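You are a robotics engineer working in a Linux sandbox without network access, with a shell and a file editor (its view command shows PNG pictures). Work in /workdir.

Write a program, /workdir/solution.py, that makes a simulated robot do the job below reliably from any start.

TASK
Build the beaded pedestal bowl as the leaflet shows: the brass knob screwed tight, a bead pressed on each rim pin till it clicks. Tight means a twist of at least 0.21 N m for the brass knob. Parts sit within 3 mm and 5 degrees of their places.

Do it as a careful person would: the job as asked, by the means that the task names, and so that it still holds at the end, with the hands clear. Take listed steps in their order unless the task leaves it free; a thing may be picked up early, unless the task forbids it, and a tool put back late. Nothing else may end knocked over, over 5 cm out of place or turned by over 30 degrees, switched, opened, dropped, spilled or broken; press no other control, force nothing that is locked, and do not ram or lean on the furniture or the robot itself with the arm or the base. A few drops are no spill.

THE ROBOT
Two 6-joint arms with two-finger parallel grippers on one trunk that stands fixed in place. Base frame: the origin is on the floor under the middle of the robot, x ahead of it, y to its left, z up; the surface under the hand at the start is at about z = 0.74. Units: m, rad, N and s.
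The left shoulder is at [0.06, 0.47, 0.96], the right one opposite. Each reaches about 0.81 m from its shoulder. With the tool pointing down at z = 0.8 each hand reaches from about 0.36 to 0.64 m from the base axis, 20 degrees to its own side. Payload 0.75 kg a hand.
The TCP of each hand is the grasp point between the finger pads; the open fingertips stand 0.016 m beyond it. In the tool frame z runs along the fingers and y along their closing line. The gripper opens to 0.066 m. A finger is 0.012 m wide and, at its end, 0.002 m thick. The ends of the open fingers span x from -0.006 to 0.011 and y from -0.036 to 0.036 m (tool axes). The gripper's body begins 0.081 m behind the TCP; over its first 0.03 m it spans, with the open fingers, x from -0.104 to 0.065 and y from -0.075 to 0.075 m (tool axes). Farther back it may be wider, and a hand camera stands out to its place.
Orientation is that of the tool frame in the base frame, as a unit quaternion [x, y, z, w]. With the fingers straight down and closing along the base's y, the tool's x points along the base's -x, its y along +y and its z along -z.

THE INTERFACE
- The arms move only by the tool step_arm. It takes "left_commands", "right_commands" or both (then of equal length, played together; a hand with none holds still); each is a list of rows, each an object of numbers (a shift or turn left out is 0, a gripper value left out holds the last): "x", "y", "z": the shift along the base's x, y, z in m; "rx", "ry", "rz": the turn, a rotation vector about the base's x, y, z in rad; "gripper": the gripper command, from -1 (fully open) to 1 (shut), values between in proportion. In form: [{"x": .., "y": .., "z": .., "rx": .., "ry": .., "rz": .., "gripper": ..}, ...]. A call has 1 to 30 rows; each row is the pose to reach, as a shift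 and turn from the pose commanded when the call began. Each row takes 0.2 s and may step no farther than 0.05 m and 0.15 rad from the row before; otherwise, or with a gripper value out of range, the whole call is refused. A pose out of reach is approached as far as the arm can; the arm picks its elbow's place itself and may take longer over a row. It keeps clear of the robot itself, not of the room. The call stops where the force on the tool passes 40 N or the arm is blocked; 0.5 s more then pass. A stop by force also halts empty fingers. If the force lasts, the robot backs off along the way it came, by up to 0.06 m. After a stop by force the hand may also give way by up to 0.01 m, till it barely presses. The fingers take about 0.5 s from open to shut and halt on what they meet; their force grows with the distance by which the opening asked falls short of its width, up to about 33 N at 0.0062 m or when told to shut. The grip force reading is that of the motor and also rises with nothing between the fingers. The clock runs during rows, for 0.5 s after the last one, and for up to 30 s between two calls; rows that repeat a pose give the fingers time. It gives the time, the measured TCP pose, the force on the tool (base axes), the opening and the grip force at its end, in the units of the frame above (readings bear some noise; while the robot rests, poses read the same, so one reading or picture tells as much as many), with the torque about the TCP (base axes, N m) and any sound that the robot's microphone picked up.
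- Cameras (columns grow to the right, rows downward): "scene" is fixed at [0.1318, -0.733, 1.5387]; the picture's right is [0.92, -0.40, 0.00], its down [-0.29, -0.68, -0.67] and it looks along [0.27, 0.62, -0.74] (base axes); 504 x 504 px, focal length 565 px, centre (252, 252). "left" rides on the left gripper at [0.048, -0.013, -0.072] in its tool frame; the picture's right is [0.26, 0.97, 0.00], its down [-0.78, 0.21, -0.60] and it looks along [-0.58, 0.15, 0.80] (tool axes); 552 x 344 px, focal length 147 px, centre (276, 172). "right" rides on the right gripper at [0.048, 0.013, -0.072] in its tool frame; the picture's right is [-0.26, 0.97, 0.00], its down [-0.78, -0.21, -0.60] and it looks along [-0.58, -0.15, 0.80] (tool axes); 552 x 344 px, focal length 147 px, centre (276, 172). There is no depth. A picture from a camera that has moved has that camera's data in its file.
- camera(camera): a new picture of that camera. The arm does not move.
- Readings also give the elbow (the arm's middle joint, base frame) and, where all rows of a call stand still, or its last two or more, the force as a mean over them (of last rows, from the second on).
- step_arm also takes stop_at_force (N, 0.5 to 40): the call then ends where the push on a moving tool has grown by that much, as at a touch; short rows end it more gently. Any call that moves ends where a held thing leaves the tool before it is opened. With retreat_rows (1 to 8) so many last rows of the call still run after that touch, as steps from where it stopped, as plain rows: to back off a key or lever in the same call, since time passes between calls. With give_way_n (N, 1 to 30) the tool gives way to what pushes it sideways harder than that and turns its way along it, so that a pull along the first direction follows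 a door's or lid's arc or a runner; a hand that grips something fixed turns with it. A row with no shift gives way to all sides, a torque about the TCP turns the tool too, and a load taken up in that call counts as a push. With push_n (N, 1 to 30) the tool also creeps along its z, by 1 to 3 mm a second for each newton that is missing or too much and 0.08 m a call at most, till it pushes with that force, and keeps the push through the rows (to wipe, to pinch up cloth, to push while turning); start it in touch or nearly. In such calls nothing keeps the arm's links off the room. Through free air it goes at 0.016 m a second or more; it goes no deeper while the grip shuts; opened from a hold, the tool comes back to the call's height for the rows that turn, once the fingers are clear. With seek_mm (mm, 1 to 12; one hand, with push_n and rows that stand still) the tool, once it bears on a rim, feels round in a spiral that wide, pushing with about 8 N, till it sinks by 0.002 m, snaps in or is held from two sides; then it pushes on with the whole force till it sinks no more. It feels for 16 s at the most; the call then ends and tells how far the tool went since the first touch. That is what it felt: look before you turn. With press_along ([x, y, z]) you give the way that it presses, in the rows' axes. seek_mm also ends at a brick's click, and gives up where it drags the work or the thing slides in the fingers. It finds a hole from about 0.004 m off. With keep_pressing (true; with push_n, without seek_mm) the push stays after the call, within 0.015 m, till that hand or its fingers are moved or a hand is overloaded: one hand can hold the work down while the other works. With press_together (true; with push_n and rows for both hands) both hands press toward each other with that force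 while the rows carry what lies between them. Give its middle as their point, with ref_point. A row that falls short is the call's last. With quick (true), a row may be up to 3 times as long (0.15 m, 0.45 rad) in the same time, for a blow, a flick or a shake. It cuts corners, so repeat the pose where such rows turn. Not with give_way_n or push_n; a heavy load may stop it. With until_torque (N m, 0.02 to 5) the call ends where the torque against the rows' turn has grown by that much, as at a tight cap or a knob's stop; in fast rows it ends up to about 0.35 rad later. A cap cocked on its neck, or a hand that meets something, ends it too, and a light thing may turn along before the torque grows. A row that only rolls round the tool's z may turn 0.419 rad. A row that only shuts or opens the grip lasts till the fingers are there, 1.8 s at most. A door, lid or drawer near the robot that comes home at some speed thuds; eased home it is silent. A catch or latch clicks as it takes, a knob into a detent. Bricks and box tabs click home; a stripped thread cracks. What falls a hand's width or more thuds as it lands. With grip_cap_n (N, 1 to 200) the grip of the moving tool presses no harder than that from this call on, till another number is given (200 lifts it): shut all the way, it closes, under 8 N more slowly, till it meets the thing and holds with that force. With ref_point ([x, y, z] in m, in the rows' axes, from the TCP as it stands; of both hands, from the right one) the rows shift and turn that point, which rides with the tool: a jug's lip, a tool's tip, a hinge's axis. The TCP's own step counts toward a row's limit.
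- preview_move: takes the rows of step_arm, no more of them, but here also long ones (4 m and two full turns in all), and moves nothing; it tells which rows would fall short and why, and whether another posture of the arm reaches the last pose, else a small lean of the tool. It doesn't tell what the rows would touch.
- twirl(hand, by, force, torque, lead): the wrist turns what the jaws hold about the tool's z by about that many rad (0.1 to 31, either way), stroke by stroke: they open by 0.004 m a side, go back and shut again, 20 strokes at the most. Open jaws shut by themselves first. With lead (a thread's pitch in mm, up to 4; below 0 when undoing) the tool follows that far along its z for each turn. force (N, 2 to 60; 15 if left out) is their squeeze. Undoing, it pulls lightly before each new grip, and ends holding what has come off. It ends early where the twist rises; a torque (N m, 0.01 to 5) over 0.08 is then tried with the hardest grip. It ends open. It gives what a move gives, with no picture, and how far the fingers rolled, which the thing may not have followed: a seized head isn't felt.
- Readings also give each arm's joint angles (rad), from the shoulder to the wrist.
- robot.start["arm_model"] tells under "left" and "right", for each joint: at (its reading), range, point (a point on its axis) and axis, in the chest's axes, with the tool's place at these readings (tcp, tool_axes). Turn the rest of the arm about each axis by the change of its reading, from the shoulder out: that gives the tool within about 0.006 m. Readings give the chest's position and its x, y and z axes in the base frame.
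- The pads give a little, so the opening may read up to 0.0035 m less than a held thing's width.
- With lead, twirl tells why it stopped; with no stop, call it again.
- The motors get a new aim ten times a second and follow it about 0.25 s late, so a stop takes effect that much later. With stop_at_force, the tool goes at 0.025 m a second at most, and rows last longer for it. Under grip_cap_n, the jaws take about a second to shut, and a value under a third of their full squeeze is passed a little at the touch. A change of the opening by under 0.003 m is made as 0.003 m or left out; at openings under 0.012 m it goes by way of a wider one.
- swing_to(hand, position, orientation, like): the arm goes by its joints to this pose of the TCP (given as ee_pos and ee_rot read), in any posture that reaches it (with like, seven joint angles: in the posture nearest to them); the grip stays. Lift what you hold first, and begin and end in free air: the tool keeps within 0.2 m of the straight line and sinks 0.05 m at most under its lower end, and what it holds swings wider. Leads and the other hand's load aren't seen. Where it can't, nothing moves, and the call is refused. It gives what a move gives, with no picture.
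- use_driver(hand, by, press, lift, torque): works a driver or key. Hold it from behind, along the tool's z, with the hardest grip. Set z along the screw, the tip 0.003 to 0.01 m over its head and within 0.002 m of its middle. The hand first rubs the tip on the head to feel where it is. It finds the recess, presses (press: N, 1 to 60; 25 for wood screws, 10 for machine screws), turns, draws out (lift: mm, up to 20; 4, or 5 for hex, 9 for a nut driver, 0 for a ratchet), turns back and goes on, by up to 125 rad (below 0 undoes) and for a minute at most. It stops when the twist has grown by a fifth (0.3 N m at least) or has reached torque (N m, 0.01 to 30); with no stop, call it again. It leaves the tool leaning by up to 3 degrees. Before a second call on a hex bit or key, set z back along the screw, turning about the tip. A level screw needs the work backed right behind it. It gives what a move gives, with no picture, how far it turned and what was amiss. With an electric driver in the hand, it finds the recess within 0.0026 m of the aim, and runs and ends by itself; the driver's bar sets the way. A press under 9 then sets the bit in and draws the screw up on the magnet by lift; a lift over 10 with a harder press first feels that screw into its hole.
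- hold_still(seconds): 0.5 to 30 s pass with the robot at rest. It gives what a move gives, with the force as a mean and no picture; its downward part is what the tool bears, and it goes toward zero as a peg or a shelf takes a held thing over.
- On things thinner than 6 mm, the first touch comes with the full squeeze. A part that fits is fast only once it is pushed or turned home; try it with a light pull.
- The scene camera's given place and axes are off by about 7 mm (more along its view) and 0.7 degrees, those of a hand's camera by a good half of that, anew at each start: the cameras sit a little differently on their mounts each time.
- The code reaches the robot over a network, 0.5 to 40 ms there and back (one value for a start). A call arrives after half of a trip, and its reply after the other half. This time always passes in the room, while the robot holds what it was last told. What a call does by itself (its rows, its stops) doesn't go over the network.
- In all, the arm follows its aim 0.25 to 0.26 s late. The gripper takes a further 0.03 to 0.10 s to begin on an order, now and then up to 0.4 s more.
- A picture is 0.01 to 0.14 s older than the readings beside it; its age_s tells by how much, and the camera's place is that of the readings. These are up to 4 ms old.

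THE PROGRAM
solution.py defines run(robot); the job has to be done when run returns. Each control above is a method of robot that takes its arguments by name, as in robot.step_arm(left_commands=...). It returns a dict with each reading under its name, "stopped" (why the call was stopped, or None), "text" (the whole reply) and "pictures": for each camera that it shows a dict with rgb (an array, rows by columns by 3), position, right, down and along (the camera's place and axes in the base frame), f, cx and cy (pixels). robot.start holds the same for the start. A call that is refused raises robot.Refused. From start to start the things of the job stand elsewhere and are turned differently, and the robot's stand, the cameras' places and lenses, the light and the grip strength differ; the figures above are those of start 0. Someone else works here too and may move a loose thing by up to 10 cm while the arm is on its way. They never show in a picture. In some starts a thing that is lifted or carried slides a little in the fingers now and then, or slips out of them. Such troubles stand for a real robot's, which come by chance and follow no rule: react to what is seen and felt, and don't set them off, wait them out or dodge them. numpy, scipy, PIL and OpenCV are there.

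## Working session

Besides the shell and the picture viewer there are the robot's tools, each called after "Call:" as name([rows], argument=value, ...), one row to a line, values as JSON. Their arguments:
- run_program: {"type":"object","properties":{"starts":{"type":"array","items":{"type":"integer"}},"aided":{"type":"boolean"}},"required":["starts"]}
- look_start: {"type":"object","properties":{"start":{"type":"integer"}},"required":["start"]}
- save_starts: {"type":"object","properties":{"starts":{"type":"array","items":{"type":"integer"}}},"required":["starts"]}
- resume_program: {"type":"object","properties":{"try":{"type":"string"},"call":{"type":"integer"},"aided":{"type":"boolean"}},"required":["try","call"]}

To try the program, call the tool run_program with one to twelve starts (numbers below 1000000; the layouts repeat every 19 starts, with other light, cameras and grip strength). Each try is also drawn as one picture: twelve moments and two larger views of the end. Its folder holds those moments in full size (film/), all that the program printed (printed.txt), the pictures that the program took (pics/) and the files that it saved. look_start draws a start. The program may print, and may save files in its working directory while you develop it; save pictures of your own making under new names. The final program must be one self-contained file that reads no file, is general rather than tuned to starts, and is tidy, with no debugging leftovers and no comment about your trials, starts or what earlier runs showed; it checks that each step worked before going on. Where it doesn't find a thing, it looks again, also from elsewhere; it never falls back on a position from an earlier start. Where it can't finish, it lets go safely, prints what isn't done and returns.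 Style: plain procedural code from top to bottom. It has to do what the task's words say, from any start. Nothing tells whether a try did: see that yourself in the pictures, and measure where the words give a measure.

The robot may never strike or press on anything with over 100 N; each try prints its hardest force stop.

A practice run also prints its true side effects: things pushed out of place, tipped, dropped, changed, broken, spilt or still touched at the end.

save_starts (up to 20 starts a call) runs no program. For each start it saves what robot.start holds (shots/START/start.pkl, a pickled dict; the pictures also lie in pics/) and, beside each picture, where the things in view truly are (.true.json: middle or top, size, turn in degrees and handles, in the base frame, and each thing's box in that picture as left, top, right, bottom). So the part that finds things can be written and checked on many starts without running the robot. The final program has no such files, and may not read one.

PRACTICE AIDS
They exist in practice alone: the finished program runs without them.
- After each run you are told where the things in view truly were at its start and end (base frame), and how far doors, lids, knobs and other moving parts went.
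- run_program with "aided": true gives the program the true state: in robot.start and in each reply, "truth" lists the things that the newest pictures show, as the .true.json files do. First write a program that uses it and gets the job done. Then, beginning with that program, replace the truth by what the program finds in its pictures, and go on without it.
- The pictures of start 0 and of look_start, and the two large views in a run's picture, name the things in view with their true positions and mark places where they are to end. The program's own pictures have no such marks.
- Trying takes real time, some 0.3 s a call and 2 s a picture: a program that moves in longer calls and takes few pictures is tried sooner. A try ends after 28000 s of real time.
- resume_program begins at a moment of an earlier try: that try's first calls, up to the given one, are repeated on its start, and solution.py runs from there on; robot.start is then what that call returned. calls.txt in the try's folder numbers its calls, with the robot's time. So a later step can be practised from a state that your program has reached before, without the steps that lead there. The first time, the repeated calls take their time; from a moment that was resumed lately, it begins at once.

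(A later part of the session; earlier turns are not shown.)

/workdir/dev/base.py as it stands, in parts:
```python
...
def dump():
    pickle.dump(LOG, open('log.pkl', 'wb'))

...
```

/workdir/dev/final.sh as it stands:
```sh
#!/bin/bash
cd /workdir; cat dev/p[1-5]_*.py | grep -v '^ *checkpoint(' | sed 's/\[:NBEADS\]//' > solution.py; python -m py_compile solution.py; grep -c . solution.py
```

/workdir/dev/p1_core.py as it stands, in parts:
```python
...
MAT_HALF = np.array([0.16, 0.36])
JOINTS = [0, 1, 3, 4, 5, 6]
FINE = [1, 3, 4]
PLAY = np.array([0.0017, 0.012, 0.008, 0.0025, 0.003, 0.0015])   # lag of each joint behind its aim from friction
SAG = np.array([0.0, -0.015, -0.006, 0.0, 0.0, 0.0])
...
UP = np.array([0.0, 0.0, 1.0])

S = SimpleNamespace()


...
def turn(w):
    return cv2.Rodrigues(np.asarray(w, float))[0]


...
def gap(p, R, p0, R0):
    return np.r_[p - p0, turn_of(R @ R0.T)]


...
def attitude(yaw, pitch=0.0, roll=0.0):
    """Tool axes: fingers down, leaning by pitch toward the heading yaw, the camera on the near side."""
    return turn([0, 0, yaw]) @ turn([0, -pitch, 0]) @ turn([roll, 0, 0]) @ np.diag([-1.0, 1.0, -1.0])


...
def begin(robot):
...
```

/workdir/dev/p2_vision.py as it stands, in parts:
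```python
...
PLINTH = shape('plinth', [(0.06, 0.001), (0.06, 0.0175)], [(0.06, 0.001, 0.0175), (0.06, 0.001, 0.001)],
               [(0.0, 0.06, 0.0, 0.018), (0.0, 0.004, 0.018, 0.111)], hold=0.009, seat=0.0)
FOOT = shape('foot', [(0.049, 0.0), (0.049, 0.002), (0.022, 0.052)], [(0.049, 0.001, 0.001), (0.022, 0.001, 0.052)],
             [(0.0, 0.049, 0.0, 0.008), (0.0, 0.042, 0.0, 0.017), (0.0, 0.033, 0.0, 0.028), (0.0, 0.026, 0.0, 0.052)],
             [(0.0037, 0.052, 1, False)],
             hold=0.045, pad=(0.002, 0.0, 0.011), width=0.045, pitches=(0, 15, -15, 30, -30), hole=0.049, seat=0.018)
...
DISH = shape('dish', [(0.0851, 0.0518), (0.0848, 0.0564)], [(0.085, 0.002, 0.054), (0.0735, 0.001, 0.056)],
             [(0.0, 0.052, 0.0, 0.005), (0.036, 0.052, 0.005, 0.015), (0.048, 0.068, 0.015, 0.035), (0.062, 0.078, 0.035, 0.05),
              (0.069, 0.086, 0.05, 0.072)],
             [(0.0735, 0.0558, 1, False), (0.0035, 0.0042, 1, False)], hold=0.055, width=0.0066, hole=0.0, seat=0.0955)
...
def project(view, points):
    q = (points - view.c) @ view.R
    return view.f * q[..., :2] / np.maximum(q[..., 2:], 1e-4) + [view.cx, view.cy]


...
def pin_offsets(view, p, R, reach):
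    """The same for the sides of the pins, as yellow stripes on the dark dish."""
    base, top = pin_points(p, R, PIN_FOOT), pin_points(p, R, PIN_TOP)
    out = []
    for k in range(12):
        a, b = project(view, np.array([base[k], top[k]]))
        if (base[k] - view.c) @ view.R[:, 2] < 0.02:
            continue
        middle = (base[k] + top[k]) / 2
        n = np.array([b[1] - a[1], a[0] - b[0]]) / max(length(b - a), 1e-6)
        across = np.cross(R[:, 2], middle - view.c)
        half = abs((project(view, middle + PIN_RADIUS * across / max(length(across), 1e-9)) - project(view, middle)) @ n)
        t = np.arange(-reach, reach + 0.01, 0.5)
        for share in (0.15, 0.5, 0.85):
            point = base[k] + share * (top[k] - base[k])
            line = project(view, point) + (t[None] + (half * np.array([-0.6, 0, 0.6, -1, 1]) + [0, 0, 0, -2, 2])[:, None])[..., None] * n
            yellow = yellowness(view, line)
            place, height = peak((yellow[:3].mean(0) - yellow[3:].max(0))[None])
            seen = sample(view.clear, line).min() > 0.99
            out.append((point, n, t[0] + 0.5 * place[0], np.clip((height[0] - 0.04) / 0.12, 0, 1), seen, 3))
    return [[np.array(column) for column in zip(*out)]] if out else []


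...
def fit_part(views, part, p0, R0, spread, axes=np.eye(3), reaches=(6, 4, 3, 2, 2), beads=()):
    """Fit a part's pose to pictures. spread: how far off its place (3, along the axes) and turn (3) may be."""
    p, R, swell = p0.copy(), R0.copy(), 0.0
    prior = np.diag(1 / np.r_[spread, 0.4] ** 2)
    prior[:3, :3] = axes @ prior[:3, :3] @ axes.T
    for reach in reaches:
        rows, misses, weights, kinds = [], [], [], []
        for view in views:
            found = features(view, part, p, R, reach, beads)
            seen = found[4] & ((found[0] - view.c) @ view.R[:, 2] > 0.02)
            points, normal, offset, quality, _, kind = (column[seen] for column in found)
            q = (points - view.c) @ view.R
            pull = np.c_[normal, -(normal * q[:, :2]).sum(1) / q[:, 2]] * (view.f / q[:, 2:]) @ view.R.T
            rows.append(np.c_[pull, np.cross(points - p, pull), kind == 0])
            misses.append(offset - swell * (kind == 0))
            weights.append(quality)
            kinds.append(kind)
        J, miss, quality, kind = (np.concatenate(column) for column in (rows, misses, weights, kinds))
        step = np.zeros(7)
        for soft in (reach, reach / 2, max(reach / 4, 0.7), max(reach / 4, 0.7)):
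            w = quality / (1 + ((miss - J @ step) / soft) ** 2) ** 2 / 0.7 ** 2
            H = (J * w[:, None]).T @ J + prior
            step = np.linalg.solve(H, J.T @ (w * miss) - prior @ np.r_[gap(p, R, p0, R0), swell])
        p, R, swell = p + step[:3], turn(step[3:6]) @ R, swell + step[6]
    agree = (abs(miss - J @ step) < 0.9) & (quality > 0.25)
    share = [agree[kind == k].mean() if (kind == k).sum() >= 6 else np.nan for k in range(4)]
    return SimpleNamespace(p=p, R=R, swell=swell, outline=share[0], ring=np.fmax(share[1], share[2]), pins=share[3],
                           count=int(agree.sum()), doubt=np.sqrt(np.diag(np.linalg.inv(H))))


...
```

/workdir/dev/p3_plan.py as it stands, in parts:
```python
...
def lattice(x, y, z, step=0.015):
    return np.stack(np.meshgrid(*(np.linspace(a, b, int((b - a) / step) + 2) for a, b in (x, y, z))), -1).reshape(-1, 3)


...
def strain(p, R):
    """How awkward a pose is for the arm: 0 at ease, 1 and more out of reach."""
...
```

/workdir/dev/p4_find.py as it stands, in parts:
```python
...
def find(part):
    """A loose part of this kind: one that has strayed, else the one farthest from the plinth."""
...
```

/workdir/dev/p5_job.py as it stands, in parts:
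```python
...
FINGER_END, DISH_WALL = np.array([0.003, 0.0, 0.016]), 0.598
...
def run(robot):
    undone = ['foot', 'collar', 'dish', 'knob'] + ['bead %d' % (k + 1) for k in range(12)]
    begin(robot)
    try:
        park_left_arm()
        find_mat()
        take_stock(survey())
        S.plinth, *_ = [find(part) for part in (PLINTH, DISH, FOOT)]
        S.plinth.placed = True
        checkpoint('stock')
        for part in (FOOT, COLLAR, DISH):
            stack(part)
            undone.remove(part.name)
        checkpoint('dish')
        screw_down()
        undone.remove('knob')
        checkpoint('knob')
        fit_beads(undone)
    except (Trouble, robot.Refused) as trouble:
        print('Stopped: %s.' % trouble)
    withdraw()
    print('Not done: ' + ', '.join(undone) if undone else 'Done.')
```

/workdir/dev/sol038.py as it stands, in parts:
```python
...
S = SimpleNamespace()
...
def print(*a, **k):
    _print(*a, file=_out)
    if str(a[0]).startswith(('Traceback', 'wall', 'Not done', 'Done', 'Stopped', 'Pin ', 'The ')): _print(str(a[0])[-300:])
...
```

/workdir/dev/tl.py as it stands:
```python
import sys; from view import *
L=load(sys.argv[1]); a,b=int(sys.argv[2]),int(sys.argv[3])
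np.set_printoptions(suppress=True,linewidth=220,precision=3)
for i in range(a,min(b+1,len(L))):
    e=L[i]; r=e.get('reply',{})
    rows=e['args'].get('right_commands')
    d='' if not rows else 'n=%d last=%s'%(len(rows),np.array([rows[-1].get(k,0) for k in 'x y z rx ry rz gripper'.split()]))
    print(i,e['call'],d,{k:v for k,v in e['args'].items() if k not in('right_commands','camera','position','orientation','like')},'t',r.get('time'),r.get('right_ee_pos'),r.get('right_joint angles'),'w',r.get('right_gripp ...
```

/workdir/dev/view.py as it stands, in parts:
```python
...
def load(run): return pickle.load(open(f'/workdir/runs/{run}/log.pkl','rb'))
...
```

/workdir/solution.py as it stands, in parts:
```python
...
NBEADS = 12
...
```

View /workdir/runs/041_start101/film.png

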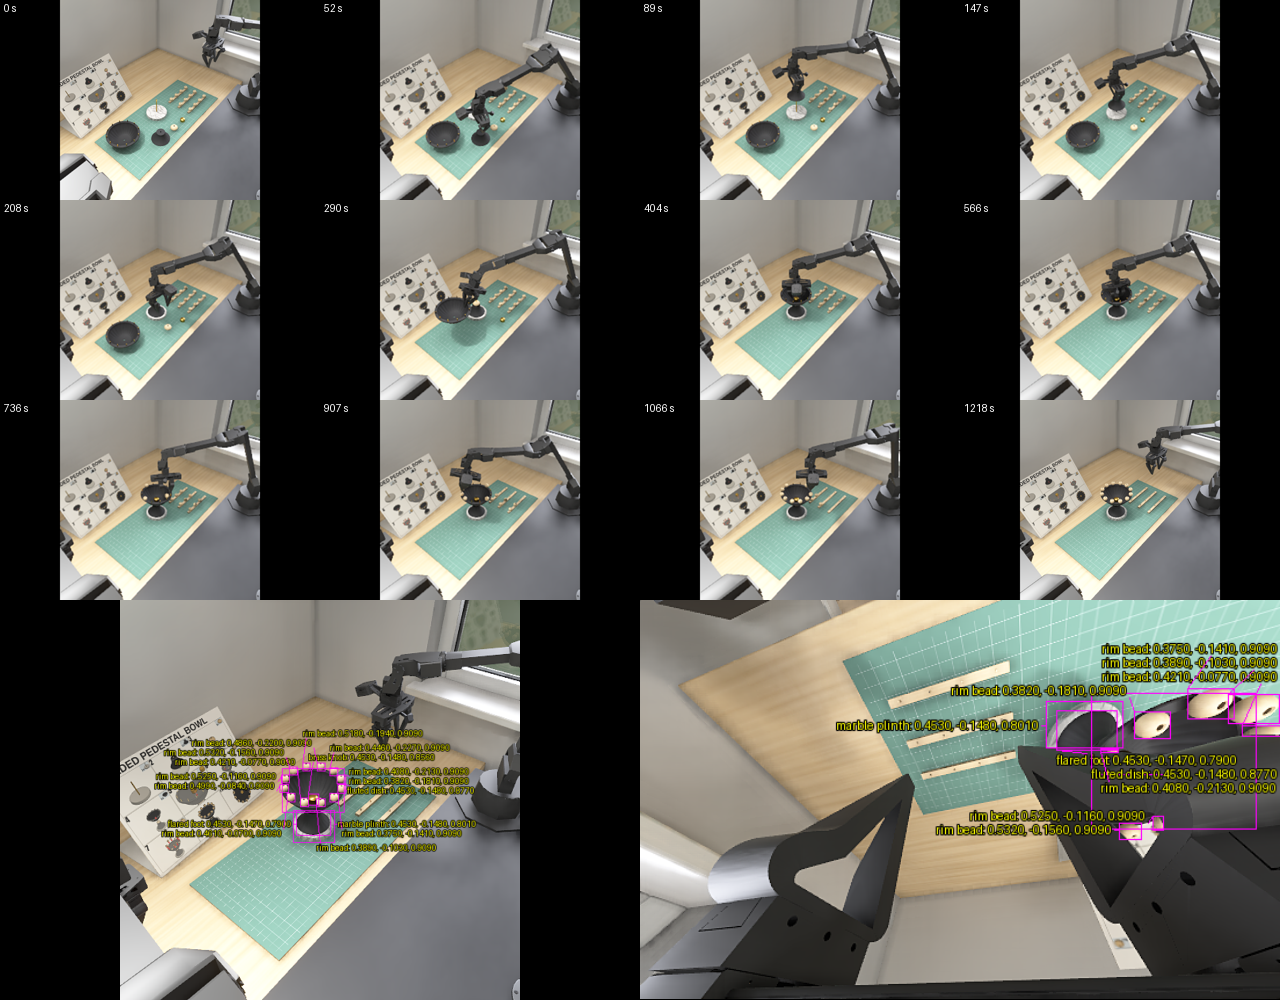

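```bash
cd /workdir; sed -n 1,110p runs/041_start101/trace.txt | cut -c1-210
```

```text
take_stock plinth[50  0  0] foot[-85 125   0] collar[-100   30    0] dish[ 50 255   0] knob[-100  -50    0] bead[ -20 -296   10] bead[ -20 -244   10] bead[  50 -295   10] bead[ -90 -244   10] bead[ -90 -140   1
CHECKPOINT stock call 25
plan_grip foot lean [-0.  0.] yaw 60 #25
confirm foot True p [-84.8 125.2  -0. ] tilt [0. 0.] sw -0.20 out 1.00 ring 0.94 pins nan n 87 #27
confirm foot True p [-84.8 125.   -0.1] tilt [0. 0.] sw -0.30 out 1.00 ring 1.00 pins nan n 80 #29
settle miss [-0.6 -0.3 -0.2] step [-0.3 -2.3 -2.5] tcp [-84.5 126.5  55.8] w 61.1 F [1.0, 1.3, 2.0]  #29
see_held True held [ 1.1 -0.2 55.9] tilt [0.6 0.6] last sw -0.04 out 1.00 ring 0.94 pins nan n 77 #32
see_held True held [ 1.  -0.3 56.1] tilt [ 0.  -0.2] last sw 0.06 out 1.00 ring 1.00 pins nan n 78 #35
see_stack True yaw 0.0 p [50.   0.3 -0. ] tilt [-0.  0.] sw -0.11 out 0.90 ring nan pins nan n 62 #35
see_held True held [ 1.  -0.3 56.3] tilt [-0.1 -0.2] last sw 0.05 out 1.00 ring 0.81 pins nan n 75 #37
see_held True held [ 0.9 -0.3 56.4] tilt [-0.  -0.1] last sw 0.08 out 1.00 ring 0.88 pins nan n 76 #39
settle miss [-0.1  0.3  1. ] step [ 1.9 -1.2 -0.4] tcp [ 50.1   1.4 119.3] w 45.1 F [-1.1, -2.2, -0.6]  #46
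thread_on True hole [-0.5 -0.7 -6.9] tcp [ 49.7   0.5 111.5] w 45.1 F [-2.2, -2.9, 1.0]  #47
   !! stopped in row 15 (right hand): the force on the tool passed its limit at 46 N (the readings are from after the stop); the commanded pose is now the measured one None tcp [51.8  2.8 88.9] w 45.4 F [3.4, 2
see_held True held [ 2.3 -0.5 54. ] tilt [-1.2 -0.8] last sw 0.41 out 1.00 ring 0.62 pins nan n 71 #51
slide_down_rod False foot off [-135.1  124.8  -18. ] #52
plan_rest tcp [-90. 147.  55.] lean [ 0. -0.] tilt 1 #52
let_go tcp [-89.7 146.2  54.6] w 61.3 F [2.1, 3.5, 0.3]  #58
places_round foot [-90. 144.   0.] -> [[-91, 143, 0]] #66
fit_any_way 3 views centre [-90.3 143.2  44.8] axis [-0.    0.01  1.  ] sw -0.23 out 1.00 ring 1.00 pins nan n 264 #74
search [('foot', array([-90.3, 143.2,  45. ]), array([0., 0., 1.]))] #74
plan_grip foot lean [ 0. -0.] yaw 62 #74
confirm foot True p [-90.3 142.9  -0. ] tilt [0. 0.] sw -0.20 out 1.00 ring 0.94 pins nan n 87 #76
confirm foot True p [-90.4 142.9  -0.1] tilt [-0.  0.] sw -0.28 out 1.00 ring 1.00 pins nan n 81 #78
settle miss [-0.5  0.2  0.1] step [ 0.1 -2.7 -0.3] tcp [-89.9 144.8  56.1] w 61.1 F [0.1, -1.4, -2.8]  #82
see_held True held [ 1.9 -0.4 56.6] tilt [0.5 1. ] last sw 0.38 out 1.00 ring 0.94 pins nan n 78 #85
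see_held True held [ 1.9 -0.4 56.7] tilt [0.2 0.7] last sw 0.07 out 0.97 ring 0.94 pins nan n 76 #88
see_stack True yaw 0.0 p [50.5  0.6 -0. ] tilt [-0.  0.] sw -0.15 out 0.87 ring nan pins nan n 61 #88
see_held True held [ 1.9 -0.3 56.9] tilt [ 0.  -0.4] last sw 0.05 out 1.00 ring 0.69 pins nan n 74 #90
see_held True held [ 1.8 -0.4 56.9] tilt [-0.2 -0.6] last sw 0.10 out 1.00 ring 0.81 pins nan n 76 #92
settle miss [0.9 0.8 4.7] step [ 9.1 -0.1  1.5] tcp [ 51.3   2.  123.6] w 44.9 F [-0.9, -1.7, 0.6]  #97
thread_on True hole [ 0.2  0.  -7. ] tcp [ 50.7   1.3 111.9] w 44.9 F [-2.8, -2.4, 1.3]  #98
see_held True held [ 2.  -0.4 57.1] tilt [0.1 0.7] last sw 0.04 out 0.97 ring 0.69 pins nan n 73 #101
let_go tcp [52.   2.6 73.9] w 60.9 F [1.7, 1.4, 0.5]  #102
slide_down_rod True foot off [ 1.4  0.9 -1.2] #102
plan_grip collar lean [ 0. -0.] yaw 56 #102
confirm collar True p [-99.7  30.2  -0. ] tilt [-0. -0.] sw -0.15 out 1.00 ring 1.00 pins nan n 88 #105
confirm collar True p [-99.8  30.2  -0. ] tilt [-0. -0.] sw -0.07 out 1.00 ring 1.00 pins nan n 83 #107
settle miss [-0.3 -0.1 -0.9] step [-2.2 -1.2  0.8] tcp [-99.   31.7  20.1] w 53.9 F [1.3, 1.0, 2.4]  #107
see_held True held [ 0.4 -0.5 19.7] tilt [-0.4 -0.3] last sw 0.43 out 0.97 ring 1.00 pins nan n 86 #110
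see_held True held [ 0.2 -0.6 20. ] tilt [-0.3 -0.1] last sw 0.15 out 0.90 ring 1.00 pins nan n 81 #113
see_stack True yaw 0.0 p [50.8  0.7 -0. ] tilt [-0.  0.] sw -0.28 out 1.00 ring nan pins nan n 49 #113
see_held True held [ 0.2 -0.7 19.9] tilt [0.  0.2] last sw 0.19 out 0.99 ring 1.00 pins nan n 87 #115
see_held True held [ 0.2 -0.6 20. ] tilt [ 0.4 -0. ] last sw 0.17 out 0.97 ring 1.00 pins nan n 86 #117
settle miss [0.9 1.2 8.7] step [17.1 -1.5 -0.8] tcp [ 51.2   2.2 139.7] w 37.8 F [-0.1, -0.4, 1.2]  #121
thread_on True hole [ 0.2 -0.2 -7.1] tcp [ 50.9   1.1 123.8] w 37.8 F [-4.5, -2.8, 2.1]  #123
see_held True held [ 0.5 -0.3 17.4] tilt [ 0.3 -1.9] last sw 0.55 out 1.00 ring 0.50 pins nan n 80 #126
slide_down_rod False collar off [-150.1   29.9  -70. ] #127
plan_rest tcp [-71.  49.  18.] lean [-0.  1.] tilt 2 #127
let_go tcp [-72.4  50.8  17. ] w 53.9 F [0.0, 0.1, 0.1]  #133
places_round collar [-72.  50.   0.] -> [[-73, 49, 0]] #141
fit_any_way 3 views centre [-72.9  49.6  13.3] axis [-0.01 -0.01  1.  ] sw -0.13 out 0.99 ring 1.00 pins nan n 262 #152
search [('collar', array([-72.9,  49.6,  13. ]), array([0., 0., 1.]))] #152
plan_grip collar lean [ 0. -0.] yaw 54 #152
confirm collar True p [-72.8  49.6  -0. ] tilt [-0. -0.] sw -0.13 out 1.00 ring 1.00 pins nan n 88 #155
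confirm collar True p [-72.9  49.6  -0. ] tilt [-0. -0.] sw -0.07 out 1.00 ring 1.00 pins nan n 88 #157
settle miss [-0.4 -0.2 -0.9] step [-1.8 -1.2 -0.2] tcp [-72.1  51.1  20.1] w 53.9 F [0.7, 1.0, -2.8]  #160
see_held True held [ 1.4 -0.4 20.5] tilt [-1.3 -1.3] last sw 0.03 out 0.99 ring 1.00 pins nan n 87 #163
see_held True held [ 1.3 -0.4 20.8] tilt [-0.2  0.2] last sw 0.11 out 0.97 ring 1.00 pins nan n 86 #166
see_stack True yaw -0.0 p [51.4  0.4 -0. ] tilt [-0.  0.] sw -0.20 out 1.00 ring nan pins nan n 42 #166
see_held True held [ 1.2 -0.4 20.9] tilt [-0.1 -0. ] last sw 0.13 out 1.00 ring 1.00 pins nan n 88 #168
see_held True held [ 1.2 -0.4 20.9] tilt [ 0.2 -0.2] last sw 0.18 out 1.00 ring 1.00 pins nan n 88 #170
settle miss [0.  0.4 0.9] step [ 1.7 -1.5  0.6] tcp [ 52.2   2.5 132.8] w 37.9 F [-2.1, -1.1, 0.2]  #173
thread_on True hole [-0.4  0.3 -5.9] tcp [ 51.9   2.5 126. ] w 37.9 F [-2.7, -1.6, 1.0]  #174
see_held True held [ 1.  -0.3 20.6] tilt [-0.5 -1.5] last sw 0.09 out 0.93 ring 0.50 pins nan n 75 #177
let_go tcp [52.1  2.3 89.6] w 53.9 F [-1.9, -2.2, -0.9]  #178
slide_down_rod True collar off [-0.1  0.5 -0.8] #178
plan_grip dish lean [32. -9.] yaw -15 #178
confirm dish True p [ 50.3 255.3  -0.2] tilt [0. 0.] sw -0.31 out 0.96 ring 0.86 pins 1.00 n 109 #181
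confirm dish True p [ 50.3 255.4  -0.4] tilt [0. 0.] sw -0.38 out 0.97 ring 0.93 pins 0.93 n 86 #183
settle miss [-0.  -0.5 -1.5] step [-2.2  2.6  0.3] tcp [ 31.7 185.4  43.5] w 29.8 F [6.0, 6.3, -3.6]  #185
see_held True held [ 0.3 35.  76.1] tilt [0.3 1.7] last sw 0.21 out 1.00 ring 1.00 pins 1.00 n 64 #188
see_held True held [ 0.5 35.  76.3] tilt [ 0.1 -0.3] last sw 0.29 out 1.00 ring 0.74 pins 1.00 n 56 #191
see_stack True yaw 0.0 p [51.6  0.7 -0. ] tilt [-0. -0.] sw -0.36 out 1.00 ring nan pins nan n 68 #191
see_held True held [ 0.3 35.  76.4] tilt [-0.4  0. ] last sw 0.22 out 0.88 ring 0.60 pins 0.56 n 47 #193
see_held True held [ 0.3 34.7 76.1] tilt [0.3 0.2] last sw 0.11 out 0.92 ring 0.56 pins 0.67 n 49 #195
settle miss [0.4 0.2 3.3] step [ 6.9  0.4 -0.8] tcp [ 33.1 -68.5 157.4] w 6.5 F [-3.5, -1.0, -0.9]  #198
thread_on True hole [-0.7  0.1 -6.8] tcp [ 32.4 -68.3 148.1] w 6.5 F [-3.3, 0.2, -0.1]  #199
see_held True held [ 0.2 34.8 75.9] tilt [-0.5 -0.2] last sw 0.15 out 0.96 ring 0.61 pins 0.67 n 52 #202
let_go tcp [ 33.  -68.5 137.5] w 30.4 F [0.5, 0.4, 0.0]  #203
slide_down_rod True dish off [0.5 1.2 0.4] #203
CHECKPOINT dish call 203
plan_grip knob lean [-0. -0.] yaw 169 #203
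confirm knob True p [-99.8 -49.7  -0. ] tilt [0. 0.] sw -0.21 out 0.93 ring nan pins nan n 67 #207
confirm knob True p [-99.8 -49.7  -0. ] tilt [0. 0.] sw -0.26 out 0.98 ring nan pins nan n 63 #209
settle miss [-0.6 -0.3 -0.9] step [-2.5 -2.  -0.5] tcp [-102.4  -49.6   20.1] w 42.4 F [1.8, 1.5, -3.0]  #213
see_held True held [ 2.2 -0.2 20.2] tilt [-0.5  0.1] last sw -0.07 out 0.99 ring nan pins nan n 71 #216
see_held True held [ 2.1 -0.1 20.1] tilt [-0.2  0.8] last sw 0.07 out 0.94 ring nan pins nan n 68 #219
see_stack True yaw 0.1 p [52.   1.4 95.7] tilt [0. 0.] sw 0.01 out 0.97 ring 0.77 pins 0.96 n 123 #219
see_held True held [ 2.1 -0.1 20.1] tilt [ 0.3 -0.1] last sw -0.01 out 0.96 ring nan pins nan n 69 #221
see_held True held [ 2.2 -0.1 20.1] tilt [0.1 0.3] last sw 0.04 out 0.94 ring nan pins nan n 68 #223
see_stack True yaw -0.3 p [51.9  1.2 96.1] tilt [0.1 0. ] sw 0.50 out 0.88 ring 1.00 pins 1.00 n 51 #223
settle miss [-0.2  0.1 -1.5] step [-2.9 -1.1  0.8] tcp [ 49.6   1.1 129.7] w 26.8 F [3.5, 2.6, 1.3]  #225
thread_on True hole [-0.5 -0.9 -5.4] tcp [ 49.5   0.2 125.8] w 26.8 F [1.5, 0.2, 7.9]  #227
stroke False q6 2.39 T [0.06, 0.05, 0.01] tcp [ 51.9  -2.9 124.8] w 26.8 F [4.1, 2.9, 9.9]  #230
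settle miss [ 1.2  1.  -0.2] step [-0.5 -0.1  8. ] tcp [ 51.1   2.3 126. ] w 42.8 F [-1.5, -1.3, 0.2]  #241
stroke False q6 2.41 T [-0.14, 0.23, 0.01] tcp [ 51.6  -1.1 124.2] w 26.7 F [8.7, 7.8, 8.4]  #245
settle miss [-0.2 -0.4 -0.6] step [-1.1  1.3 -1.5] tcp [ 49.7   0.8 124.9] w 42.8 F [1.4, 0.6, 0.2]  #252
stroke False q6 2.40 T [0.15, -0.13, -0.01] tcp [ 51.5  -3.1 123.4] w 26.7 F [1.3, 0.9, 6.1]  #256
settle miss [-0.2 -0.  -0.1] step [-0.3 -0.7 -0.8] tcp [ 49.6   1.3 124.6] w 42.8 F [-4.8, -3.7, -0.6]  #266
stroke False q6 2.41 T [0.03, 0.13, 0.01] tcp [ 51.4  -3.7 123. ] w 26.7 F [4.4, 2.3, 8.3]  #270
settle miss [-0.4 -0.3 -1. ] step [-1.9 -0.  -1.7] tcp [ 49.5   0.9 123. ] w 42.8 F [-4.2, -2.8, -0.4]  #278
stroke False q6 2.41 T [0.03, 0.06, 0.02] tcp [ 51.7  -3.7 121. ] w 26.8 F [2.7, 2.0, 7.9]  #282
settle miss [0.  0.3 1. ] step [ 1.9 -1.3  0.2] tcp [ 49.9   1.6 124.1] w 42.8 F [-6.1, -6.2, -1.2]  #289
stroke False q6 2.42 T [0.24, -0.19, -0.01] tcp [ 51.9  -4.6 121.4] w 26.8 F [-2.1, -3.3, 5.3]  #293
settle miss [-0.   0.4  5.1] step [10.  -1.7 -3.1] tcp [ 49.8   1.7 127.5] w 42.8 F [5.8, 4.1, -1.8]  #304
stroke False q6 2.40 T [0.06, 0.07, 0.04] tcp [ 50.3  -4.  125.9] w 26.8 F [3.8, 3.0, 8.1]  #308
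settle miss [-0.4 -0.2 -0.1] step [-0.2 -0.6 -2. ] tcp [ 49.5   1.1 121.9] w 42.9 F [-3.7, -3.0, 1.2]  #314
   !! stopped in row 6 (right hand): the torque grew by the amount asked; the commanded pose is now the measured one None tcp [ 51.   -2.7 119.7] w 26.7 F [1.6, 0.5, 1.5] STOP #318
stroke True q6 1.78 T [-0.1, 0.07, -0.24] tcp [ 51.   -2.7 119.7] w 26.7 F [1.6, 0.5, 1.5] STOP #318
```

```bash
cd /workdir/dev; python tl.py 041_start101 46 52 | cut -c1-260; python tl.py 041_start101 122 127 | cut -c1-260; python - <<'E'
import pickle,numpy as np
np.set_printoptions(suppress=True,precision=1,linewidth=200)
L=pickle.load(open('/workdir/runs/041_start101/log.pkl','rb'))
for i in (48,49,50,99,124,125):
    e=L[i]; print(i,e['call'])
    if e['call']=='step_arm':
        print(np.array([[r[k]*1000 for k in ('x','y','z','rx','ry','rz')] for r in e['args']['right_commands']]))
        print(e['reply']['right_joint angles'])
E
```

```text
46 step_arm n=6 last=[-0.001  0.    -0.     0.001  0.004 -0.001  0.   ] {} t 76.6 [0.4524, -0.1441, 0.8662] [0.7, 0.632, 0.0, 1.283, -0.021, 1.215, -0.342] w 0.0451 F [-1.1, -2.2, -0.6]   
47 step_arm n=4 last=[-0.002 -0.002 -0.013 -0.016  0.02   0.     0.   ] {} t 77.9 [0.4522, -0.1448, 0.8582] [0.7, 0.646, 0.0, 1.285, -0.023, 1.21, -0.34] w 0.0451 F [-2.2, -2.9, 1.0]   
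48 step_arm n=7 last=[ 0.002  0.002 -0.031  0.019 -0.015  0.002  0.   ] {} t 79.9 [0.4555, -0.1414, 0.8485] [0.7, 0.653, 0.0, 1.307, -0.021, 1.147, -0.34] w 0.0454 F [-12.5, -10.8, 31.6]   
49 step_arm n=15 last=[-0.    -0.    -0.008  0.001  0.002  0.001  0.   ] {} t 83.4 [0.4542, -0.1424, 0.8356] [0.7, 0.667, 0.0, 1.328, -0.017, 1.114, -0.344] w 0.0454 F [3.4, 2.9, -5.6] stopped in row 15 (right hand): the force on the tool passed its limit at 4
50 hold_still  {'seconds': 1} t 84.9 [0.4542, -0.1424, 0.837] [0.7, 0.665, 0.0, 1.326, -0.017, 1.115, -0.344] w 0.0454 F [2.8, 3.2, -5.4]   
51 camera  {} t None None None w None F None   
52 step_arm n=11 last=[-0.002 -0.003  0.098 -0.003 -0.    -0.005  0.   ] {} t 87.8 [0.4542, -0.1434, 0.9314] [0.698, 0.571, 0.0, 1.164, -0.017, 1.388, -0.344] w 0.0454 F [0.5, 0.8, -5.6]   
122 step_arm n=8 last=[-0.002 -0.001 -0.016 -0.02   0.024 -0.     0.   ] {} t 184.3 [0.4538, -0.1441, 0.8752] [0.696, 0.656, 0.0, 1.208, -0.01, 1.311, -0.272] w 0.0378 F [-2.0, -1.7, 3.1]   
123 step_arm n=3 last=[-0.001 -0.    -0.004 -0.005  0.007  0.     0.   ] {} t 185.4 [0.4537, -0.1444, 0.8708] [0.695, 0.667, 0.0, 1.204, -0.012, 1.311, -0.272] w 0.0378 F [-4.5, -2.8, 2.1]   
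124 step_arm n=6 last=[ 0.004  0.004 -0.021  0.034 -0.031 -0.002  0.   ] {} t 187.1 [0.4565, -0.1417, 0.8506] [0.695, 0.682, 0.0, 1.244, -0.007, 1.223, -0.274] w 0.037 F [-2.0, -2.0, 5.0]   
125 step_arm n=9 last=[ 0.     0.    -0.008  0.     0.001 -0.002  0.   ] {} t 189.5 [0.4565, -0.1422, 0.8431] [0.693, 0.689, 0.0, 1.26, -0.007, 1.197, -0.274] w 0.037 F [-1.9, -1.6, 5.5]   
126 camera  {} t None None None w None F None   
127 step_arm n=6 last=[ 0.002  0.002  0.07   0.02  -0.024 -0.003  0.   ] {} t 191.3 [0.4578, -0.1417, 0.8924] [0.693, 0.635, 0.0, 1.185, -0.007, 1.326, -0.274] w 0.037 F [0.2, 0.5, -4.0]   
48 step_arm
[[  1.4   1.2  -3.9   7.6  -8.1   0.4]
 [  1.4   1.3  -8.4   9.4  -9.2   0.6]
 [  1.5   1.5 -12.8  11.2 -10.3   0.9]
 [  1.6   1.6 -17.3  13.1 -11.5   1.1]
 [  1.7   1.8 -21.8  14.9 -12.6   1.3]
 [  1.8   1.9 -26.2  16.7 -13.7   1.5]
 [  1.8   2.1 -30.7  18.5 -14.8   1.7]]
[0.7, 0.653, 0.0, 1.307, -0.021, 1.147, -0.34]
49 step_arm
[[  2.8   2.3  19.5  11.4 -13.6  -0.3]
 [  2.6   2.1  17.6  10.7 -12.5  -0.2]
 [  2.4   2.   15.6   9.9 -11.4  -0.1]
 [  2.2   1.8  13.6   9.2 -10.3   0.1]
 [  2.    1.6  11.6   8.4  -9.2   0.2]
 [  1.8   1.4   9.6   7.7  -8.1   0.3]
 [  1.6   1.3   7.7   7.   -7.    0.4]
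 [  1.4   1.1   5.7   6.2  -5.9   0.6]
 [  1.2   0.9   3.7   5.5  -4.8   0.7]
 [  1.    0.8   1.7   4.7  -3.7   0.8]
 [  0.8   0.6  -0.3   4.   -2.6   0.9]
 [  0.6   0.4  -2.2   3.2  -1.5   1.1]
 [  0.4   0.3  -4.2   2.5  -0.4   1.2]
 [  0.2   0.1  -6.2   1.7   0.7   1.3]
 [ -0.   -0.1  -8.2   1.    1.8   1.4]]
[0.7, 0.667, 0.0, 1.328, -0.017, 1.114, -0.344]
50 hold_still
99 step_arm
[[  2.    1.1  -4.3   4.9 -11.    1.8]
 [  2.    1.2  -8.7   5.5 -12.9   2.7]
 [  2.    1.2 -13.2   6.1 -14.7   3.6]
 [  1.9   1.3 -17.6   6.6 -16.6   4.5]
 [  1.9   1.4 -22.    7.2 -18.5   5.4]
 [  1.9   1.4 -26.5   7.8 -20.4   6.3]
 [  1.8   1.5 -30.9   8.4 -22.3   7.2]]
[0.696, 0.689, 0.0, 1.318, -0.01, 1.115, -0.384]
124 step_arm
[[  3.5   3.3   2.3  19.7 -20.1  -0.6]
 [  3.5   3.4  -2.4  22.6 -22.3  -0.9]
 [  3.5   3.5  -7.   25.6 -24.4  -1.2]
 [  3.5   3.6 -11.7  28.6 -26.6  -1.4]
 [  3.5   3.7 -16.4  31.5 -28.7  -1.7]
 [  3.5   3.8 -21.   34.5 -30.9  -2. ]]
[0.695, 0.682, 0.0, 1.244, -0.007, 1.223, -0.274]
125 step_arm
[[ 2.8  2.3  6.2  5.6 -6.7 -0.2]
 [ 2.4  2.   4.4  5.  -5.7 -0.4]
 [ 2.1  1.7  2.6  4.3 -4.8 -0.6]
 [ 1.7  1.5  0.8  3.7 -3.9 -0.8]
 [ 1.4  1.2 -1.   3.  -2.9 -0.9]
 [ 1.1  0.9 -2.8  2.3 -2.  -1.1]
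 [ 0.7  0.6 -4.6  1.7 -1.  -1.3]
 [ 0.4  0.4 -6.4  1.  -0.1 -1.4]
 [ 0.1  0.1 -8.2  0.3  0.8 -1.6]]
[0.693, 0.689, 0.0, 1.26, -0.007, 1.197, -0.274]
```

```bash
cd /workdir; dev/final.sh; python - <<'E'
import ast,re,collections
src=open('solution.py').read(); tree=ast.parse(src)
names=collections.Counter(n.id for n in ast.walk(tree) if isinstance(n,ast.Name) and isinstance(n.ctx,ast.Load))
for n in tree.body:
    if isinstance(n,(ast.FunctionDef,ast.ClassDef)) and names[n.name]==0: print('unused',n.name)
    if isinstance(n,ast.Assign):
        for t in ast.walk(n.targets[0]):
            if isinstance(t,ast.Name) and names[t.id]==0: print('unused const',t.id)
for f in ast.walk(tree):
    if isinstance(f,ast.FunctionDef):
        loads={n.id for n in ast.walk(f) if isinstance(n,ast.Name) and isinstance(n.ctx,ast.Load)}
        stores={n.id for n in ast.walk(f) if isinstance(n,ast.Name) and isinstance(n.ctx,ast.Store)}|{a.arg for a in f.args.args}
        u=stores-loads-{'_'}
        if u: print(f.name,'unused locals',u)
attrs=collections.Counter(n.attr for n in ast.walk(tree) if isinstance(n,ast.Attribute) and isinstance(n.ctx,ast.Load))
kw={k.arg for n in ast.walk(tree) if isinstance(n,ast.Call) and getattr(n.func,'id','') in('SimpleNamespace','shape') for k in n.keywords if k.arg}
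print('unused fields',[k for k in kw if not attrs[k]])
print('longest',sorted(map(len,src.splitlines()))[-12:], len(src.splitlines()))
print(re.findall(r'.*(?:open\(|pickle|truth|checkpoint|NBEADS|start \d|trial|debug).*',src))
print(re.findall(r'.*print\(.*',src))
E
grep -n "#" solution.py | grep -v -- '-----' | cut -c1-200
```

```text
1228
unused run
unused fields ['doubt']
longest [137, 137, 137, 138, 138, 139, 140, 140, 143, 145, 146, 150] 1523
[]
["            print('The %s slipped out of the fingers.' % part.name)", "                print('Pin %d: %s.' % (k + 1, trouble))", "        print('Stopped: %s.' % trouble)", "    print('Not done: ' + ', '.join(undone) if undone else 'Done.')"]
18:PLAY = np.array([0.0017, 0.012, 0.008, 0.0025, 0.003, 0.0015])   # lag of each joint behind its aim from friction
21:GIVE = np.array([0.001] * 3 + [0.003] * 3)                       # how far the camera may lie from its fitted pose
195:    low[2] = 0.25   # the elbow stays a little bent
790:FENCE = np.array([(-0.36, -0.5, 0.005), (0.3, 0.45, 1.0)])   # the hand stays in this box over the mat
791:LIFT = 0.025                                    # a thing is lifted straight up so far
1081:                if tilt(fit.R[2, 2]) < 0.05 and abs(fit.p[2] - ground(fit.p)) < 0.002:   # it stands flat
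1100:    if part.radius < 0.03:   # it is seen whole between the fingers
1193:STROKE, THREAD = 2.4, 0.001                     # the wrist's roll to either side, the thread's pitch
1194:SNUG, TIGHT, AMPLE = 0.14, 0.275, 0.31          # torques: that ends a stroke, that will do, that ends the tightening
1195:KNOB_PROUD, BEAD_PROUD = 0.005, 0.007           # a loose knob stands so far over its seat, a loose bead's top over its pin
1215:    if part is DISH:   # its wall settles along the fingers
1219:    else:              # the jaws centre it
```

```bash
cd /workdir/dev; python - <<'E'
s=open('p2_vision.py').read()
s=s.replace("""ring=np.fmax(share[1], share[2]), pins=share[3],
                           count=int(agree.sum()), doubt=np.sqrt(np.diag(np.linalg.inv(H))))""","""ring=np.fmax(share[1], share[2]), pins=share[3],
                           count=int(agree.sum()))""")
s=s.replace('''    """Fit a part's pose to pictures. spread: how far off its place (3, along the axes) and turn (3) may be."""''',
'''    """Fit a part's pose to pictures. spread: how far off its place (3, along the axes) and turn (3) may be.

    Gives the pose, by how many pixels the part looks too large (swell), which share of its outline, rings and pins
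    the pictures bear out, and how many points that makes.
    """''')
s=s.replace('''    """The same for the sides of the pins, as yellow stripes on the dark dish."""''','''    """As edge_offsets, for the pins, which show as yellow stripes on the dark dish."""''')
open('p2_vision.py','w').write(s)
s=open('p5_job.py').read()
s=s.replace("""        S.plinth, *_ = [find(part) for part in (PLINTH, DISH, FOOT)]
        S.plinth.placed = True
""","""        for part in (PLINTH, DISH, FOOT):   # the tall parts must be known before the hand goes down among them
            find(part)
        S.plinth = find(PLINTH)
        S.plinth.placed = True
""")
open('p5_job.py','w').write(s)
E
cd ..; dev/final.sh; awk 'length>135 {print FILENAME":"FNR": "$0}' dev/p[1-5]_*.py
```

```text
1233
dev/p1_core.py:304:     S.q = q + np.linalg.lstsq(np.r_[J * w[:, None], 3e3 * np.eye(6)], np.r_[gap(*read_pose(reply), p, R) * w, np.zeros(6)], rcond=None)[0]
dev/p2_vision.py:163:             line = project(view, point) + (t[None] + (half * np.array([-0.6, 0, 0.6, -1, 1]) + [0, 0, 0, -2, 2])[:, None])[..., None] * n
dev/p3_plan.py:9: HAND = np.concatenate([lattice((-0.022, 0.022), (-0.075, 0.075), (-0.107, -0.081)), lattice((0.03, 0.065), (-0.005, 0.035), (-0.1, -0.068)),
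dev/p3_plan.py:10:                        lattice((-0.13, -0.04), (-0.038, 0.038), (-0.152, -0.103)), lattice((-0.04, 0.04), (-0.04, 0.04), (-0.24, -0.107), 0.025)])
dev/p3_plan.py:12:     (0.016, 0.003, 0.0055, 0.003), (0.008, 0.003, 0.007, 0.005), (0.0, 0.002, 0.009, 0.009), (-0.01, 0.001, 0.012, 0.013), (-0.02, 0.0, 0.015, 0.018),
dev/p3_plan.py:63:                np.interp(abs(q[3]), (0.5, 1.2, 2.0), (0.0, 0.875, 1.0)), (0.7 - q[4]) / 0.45, (q[4] - 1.8) / 0.3, (abs(wrap(q[5])) - 2.6) / 0.35)
dev/p3_plan.py:139:         choices = [(abs(wrap(side - toward)) + 0.2 * (hand < 0) + 8 * (lean - 0.576), attitude(side - hand * np.pi / 2, 0.0, hand * lean))
dev/p3_plan.py:146:         choices = [(cost, R) for cost, R in choices if strain(grip_pose(item, R) - item.p + at_height(S.plinth.p, ROD_TOP + 0.01), R) < 0.9]
dev/p3_plan.py:153:     choices = [(pitch, attitude(np.arctan2(axis[1], axis[0]) + yaw, pitch)) for yaw in np.arange(24) * np.pi / 12 for pitch in TURNING_PITCHES]
dev/p3_plan.py:168:     room = np.min([room_at(spots + z * UP, [item]) for z in (0.0, 0.15)] + [MAT_HALF[0] + 0.03 - abs(spots[:, 0])], 0) - item.part.radius
dev/p3_plan.py:178:     for R in (turn(yaw * UP) @ S.R @ turn([0, by, 0]) for yaw in np.arange(12) * np.pi / 6 for by in np.radians(np.arange(-90, 91, 6))):
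dev/p4_find.py:88:             fits += [fit_part(views, part, start + rise * UP, R, [0.004, 0.004, 0.003, 0.1, 0.1, 0.2]) for rise in (0.0, -0.005, 0.005)]
dev/p5_job.py:254:     choices = [(attitude(heading(top) - hand * np.pi / 2, 0.0, hand * lean), lean) for hand in (1, -1) for lean in (0.0, 0.12, 0.25, 0.35)]
dev/p5_job.py:255:     return min(choices, key=lambda c: strain(top + 0.035 * UP - c[0] @ FINGER_END, c[0]) + 1.5 * c[1] + c[0][:, 0] @ (top - S.dish.p))[0]
```

```bash
cd /workdir; cp solution.py dev/before_wrap.txt; cd dev; python - <<'E'
def sub(f,pairs):
    s=open(f).read()
    for a,b in pairs:
        assert s.count(a)==1,(f,a)
        s=s.replace(a,b)
    open(f,'w').write(s)
sub('p1_core.py',[("3e3 * np.eye(6)], np.r_[gap(*read_pose","3e3 * np.eye(6)],\n                              np.r_[gap(*read_pose"),
 ("FINE = [1, 3, 4]\n","FINE = [1, 3, 4]                                                 # the shoulder and the wrist's two hinges\n"),
 ("JOINTS = [0, 1, 3, 4, 5, 6]\n","JOINTS = [0, 1, 3, 4, 5, 6]                                      # the six real joints among the seven readings\n"),
 ("S = SimpleNamespace()\n","S = SimpleNamespace()   # all that is known of the arm and the things; begin() fills it\n")])
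sub('p2_vision.py',[("line = project(view, point) + (t[None] + (half * np.array([-0.6, 0, 0.6, -1, 1]) + [0, 0, 0, -2, 2])[:, None])[..., None] * n",
 "line = project(view, point) + (\n                t[None] + (half * np.array([-0.6, 0, 0.6, -1, 1]) + [0, 0, 0, -2, 2])[:, None])[..., None] * n")])
s=open('p3_plan.py').read()
old=s[s.index("HAND = np.concatenate"):s.index("FENCE = ")]
new='''# Points on the hand's body (rail, camera, motor, wrist) and on one jaw, in the tool's frame.
HAND = np.concatenate([lattice((-0.022, 0.022), (-0.075, 0.075), (-0.107, -0.081)),
                       lattice((0.03, 0.065), (-0.005, 0.035), (-0.1, -0.068)),
                       lattice((-0.13, -0.04), (-0.038, 0.038), (-0.152, -0.103)),
                       lattice((-0.04, 0.04), (-0.04, 0.04), (-0.24, -0.107), 0.025)])
JAW = np.concatenate([lattice((x - half, x + half), (0.0, thick), (z, z))[::2] for z, x, half, thick in (
    (0.016, 0.003, 0.0055, 0.003), (0.008, 0.003, 0.007, 0.005), (0.0, 0.002, 0.009, 0.009), (-0.01, 0.001, 0.012, 0.013),
    (-0.02, 0.0, 0.015, 0.018), (-0.035, 0.0, 0.021, 0.025), (-0.052, 0.0, 0.027, 0.031), (-0.066, 0.0, 0.025, 0.031))])
'''
sub('p3_plan.py',[(old,new),
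 ("(0.0, 0.875, 1.0)), (0.7 - q[4]) / 0.45, (q[4] - 1.8) / 0.3, (abs(wrap","(0.0, 0.875, 1.0)), (0.7 - q[4]) / 0.45, (q[4] - 1.8) / 0.3,\n               (abs(wrap"),
 ("8 * (lean - 0.576), attitude(side","8 * (lean - 0.576),\n                    attitude(side"),
 ("for cost, R in choices if strain(grip_pose","for cost, R in choices\n                   if strain(grip_pose"),
 ("+ yaw, pitch)) for yaw in np.arange(24)","+ yaw, pitch))\n               for yaw in np.arange(24)"),
 ("for z in (0.0, 0.15)] + [MAT_HALF[0]","for z in (0.0, 0.15)]\n                  + [MAT_HALF[0]"),
 ("turn([0, by, 0]) for yaw in np.arange(12)","turn([0, by, 0])\n              for yaw in np.arange(12)")])
sub('p4_find.py',[("0.1, 0.1, 0.2]) for rise in","0.1, 0.1, 0.2])\n                     for rise in")])
sub('p5_job.py',[("hand * lean), lean) for hand in","hand * lean), lean)\n               for hand in"),
 ("    return min(choices, key=lambda c: strain(top + 0.035 * UP - c[0] @ FINGER_END, c[0]) + 1.5 * c[1] + c[0][:, 0]",
  "    return min(choices, key=lambda c: strain(top + 0.035 * UP - c[0] @ FINGER_END, c[0])\n               + 1.5 * c[1] + c[0][:, 0]")])
E
cd ..; dev/final.sh; python - <<'E'
import ast
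a,b=(ast.dump(ast.parse(open(f).read())) for f in ('/workdir/dev/before_wrap.txt','/workdir/solution.py'))
print('same tree',a==b, max(map(len,open('/workdir/solution.py').read().splitlines())))
E
tail -48 solution.py
```

```text
1247
same tree True 135


def withdraw():
    """Put down what the hand holds and take it clear of the work."""
    mishaps = suppress(Dropped, Trouble, S.robot.Refused)
    if S.carried:
        with mishaps:
            set_aside()
    if S.carried:
        let_go()
    with mishaps:
        travel(np.array([-0.05, -0.2, 0.25]), attitude(0.0), OPENING)


def fit_beads(undone):
    """Fill the pins, every third one first; a pin that gave trouble is tried once more at the end."""
    for k in 2 * PIN_ORDER:
        name = 'bead %d' % (k + 1)
        if name in undone:
            try:
                fit_bead(k)
                undone.remove(name)
            except Trouble as trouble:
                print('Pin %d: %s.' % (k + 1, trouble))
                withdraw()


def run(robot):
    undone = ['foot', 'collar', 'dish', 'knob'] + ['bead %d' % (k + 1) for k in range(12)]
    begin(robot)
    try:
        park_left_arm()
        find_mat()
        take_stock(survey())
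        for part in (PLINTH, DISH, FOOT):   # the tall parts must be known before the hand goes down among them
            find(part)
        S.plinth = find(PLINTH)
        S.plinth.placed = True
        for part in (FOOT, COLLAR, DISH):
            stack(part)
            undone.remove(part.name)
        screw_down()
        undone.remove('knob')
        fit_beads(undone)
    except (Trouble, robot.Refused) as trouble:
        print('Stopped: %s.' % trouble)
    withdraw()
    print('Not done: ' + ', '.join(undone) if undone else 'Done.')
```

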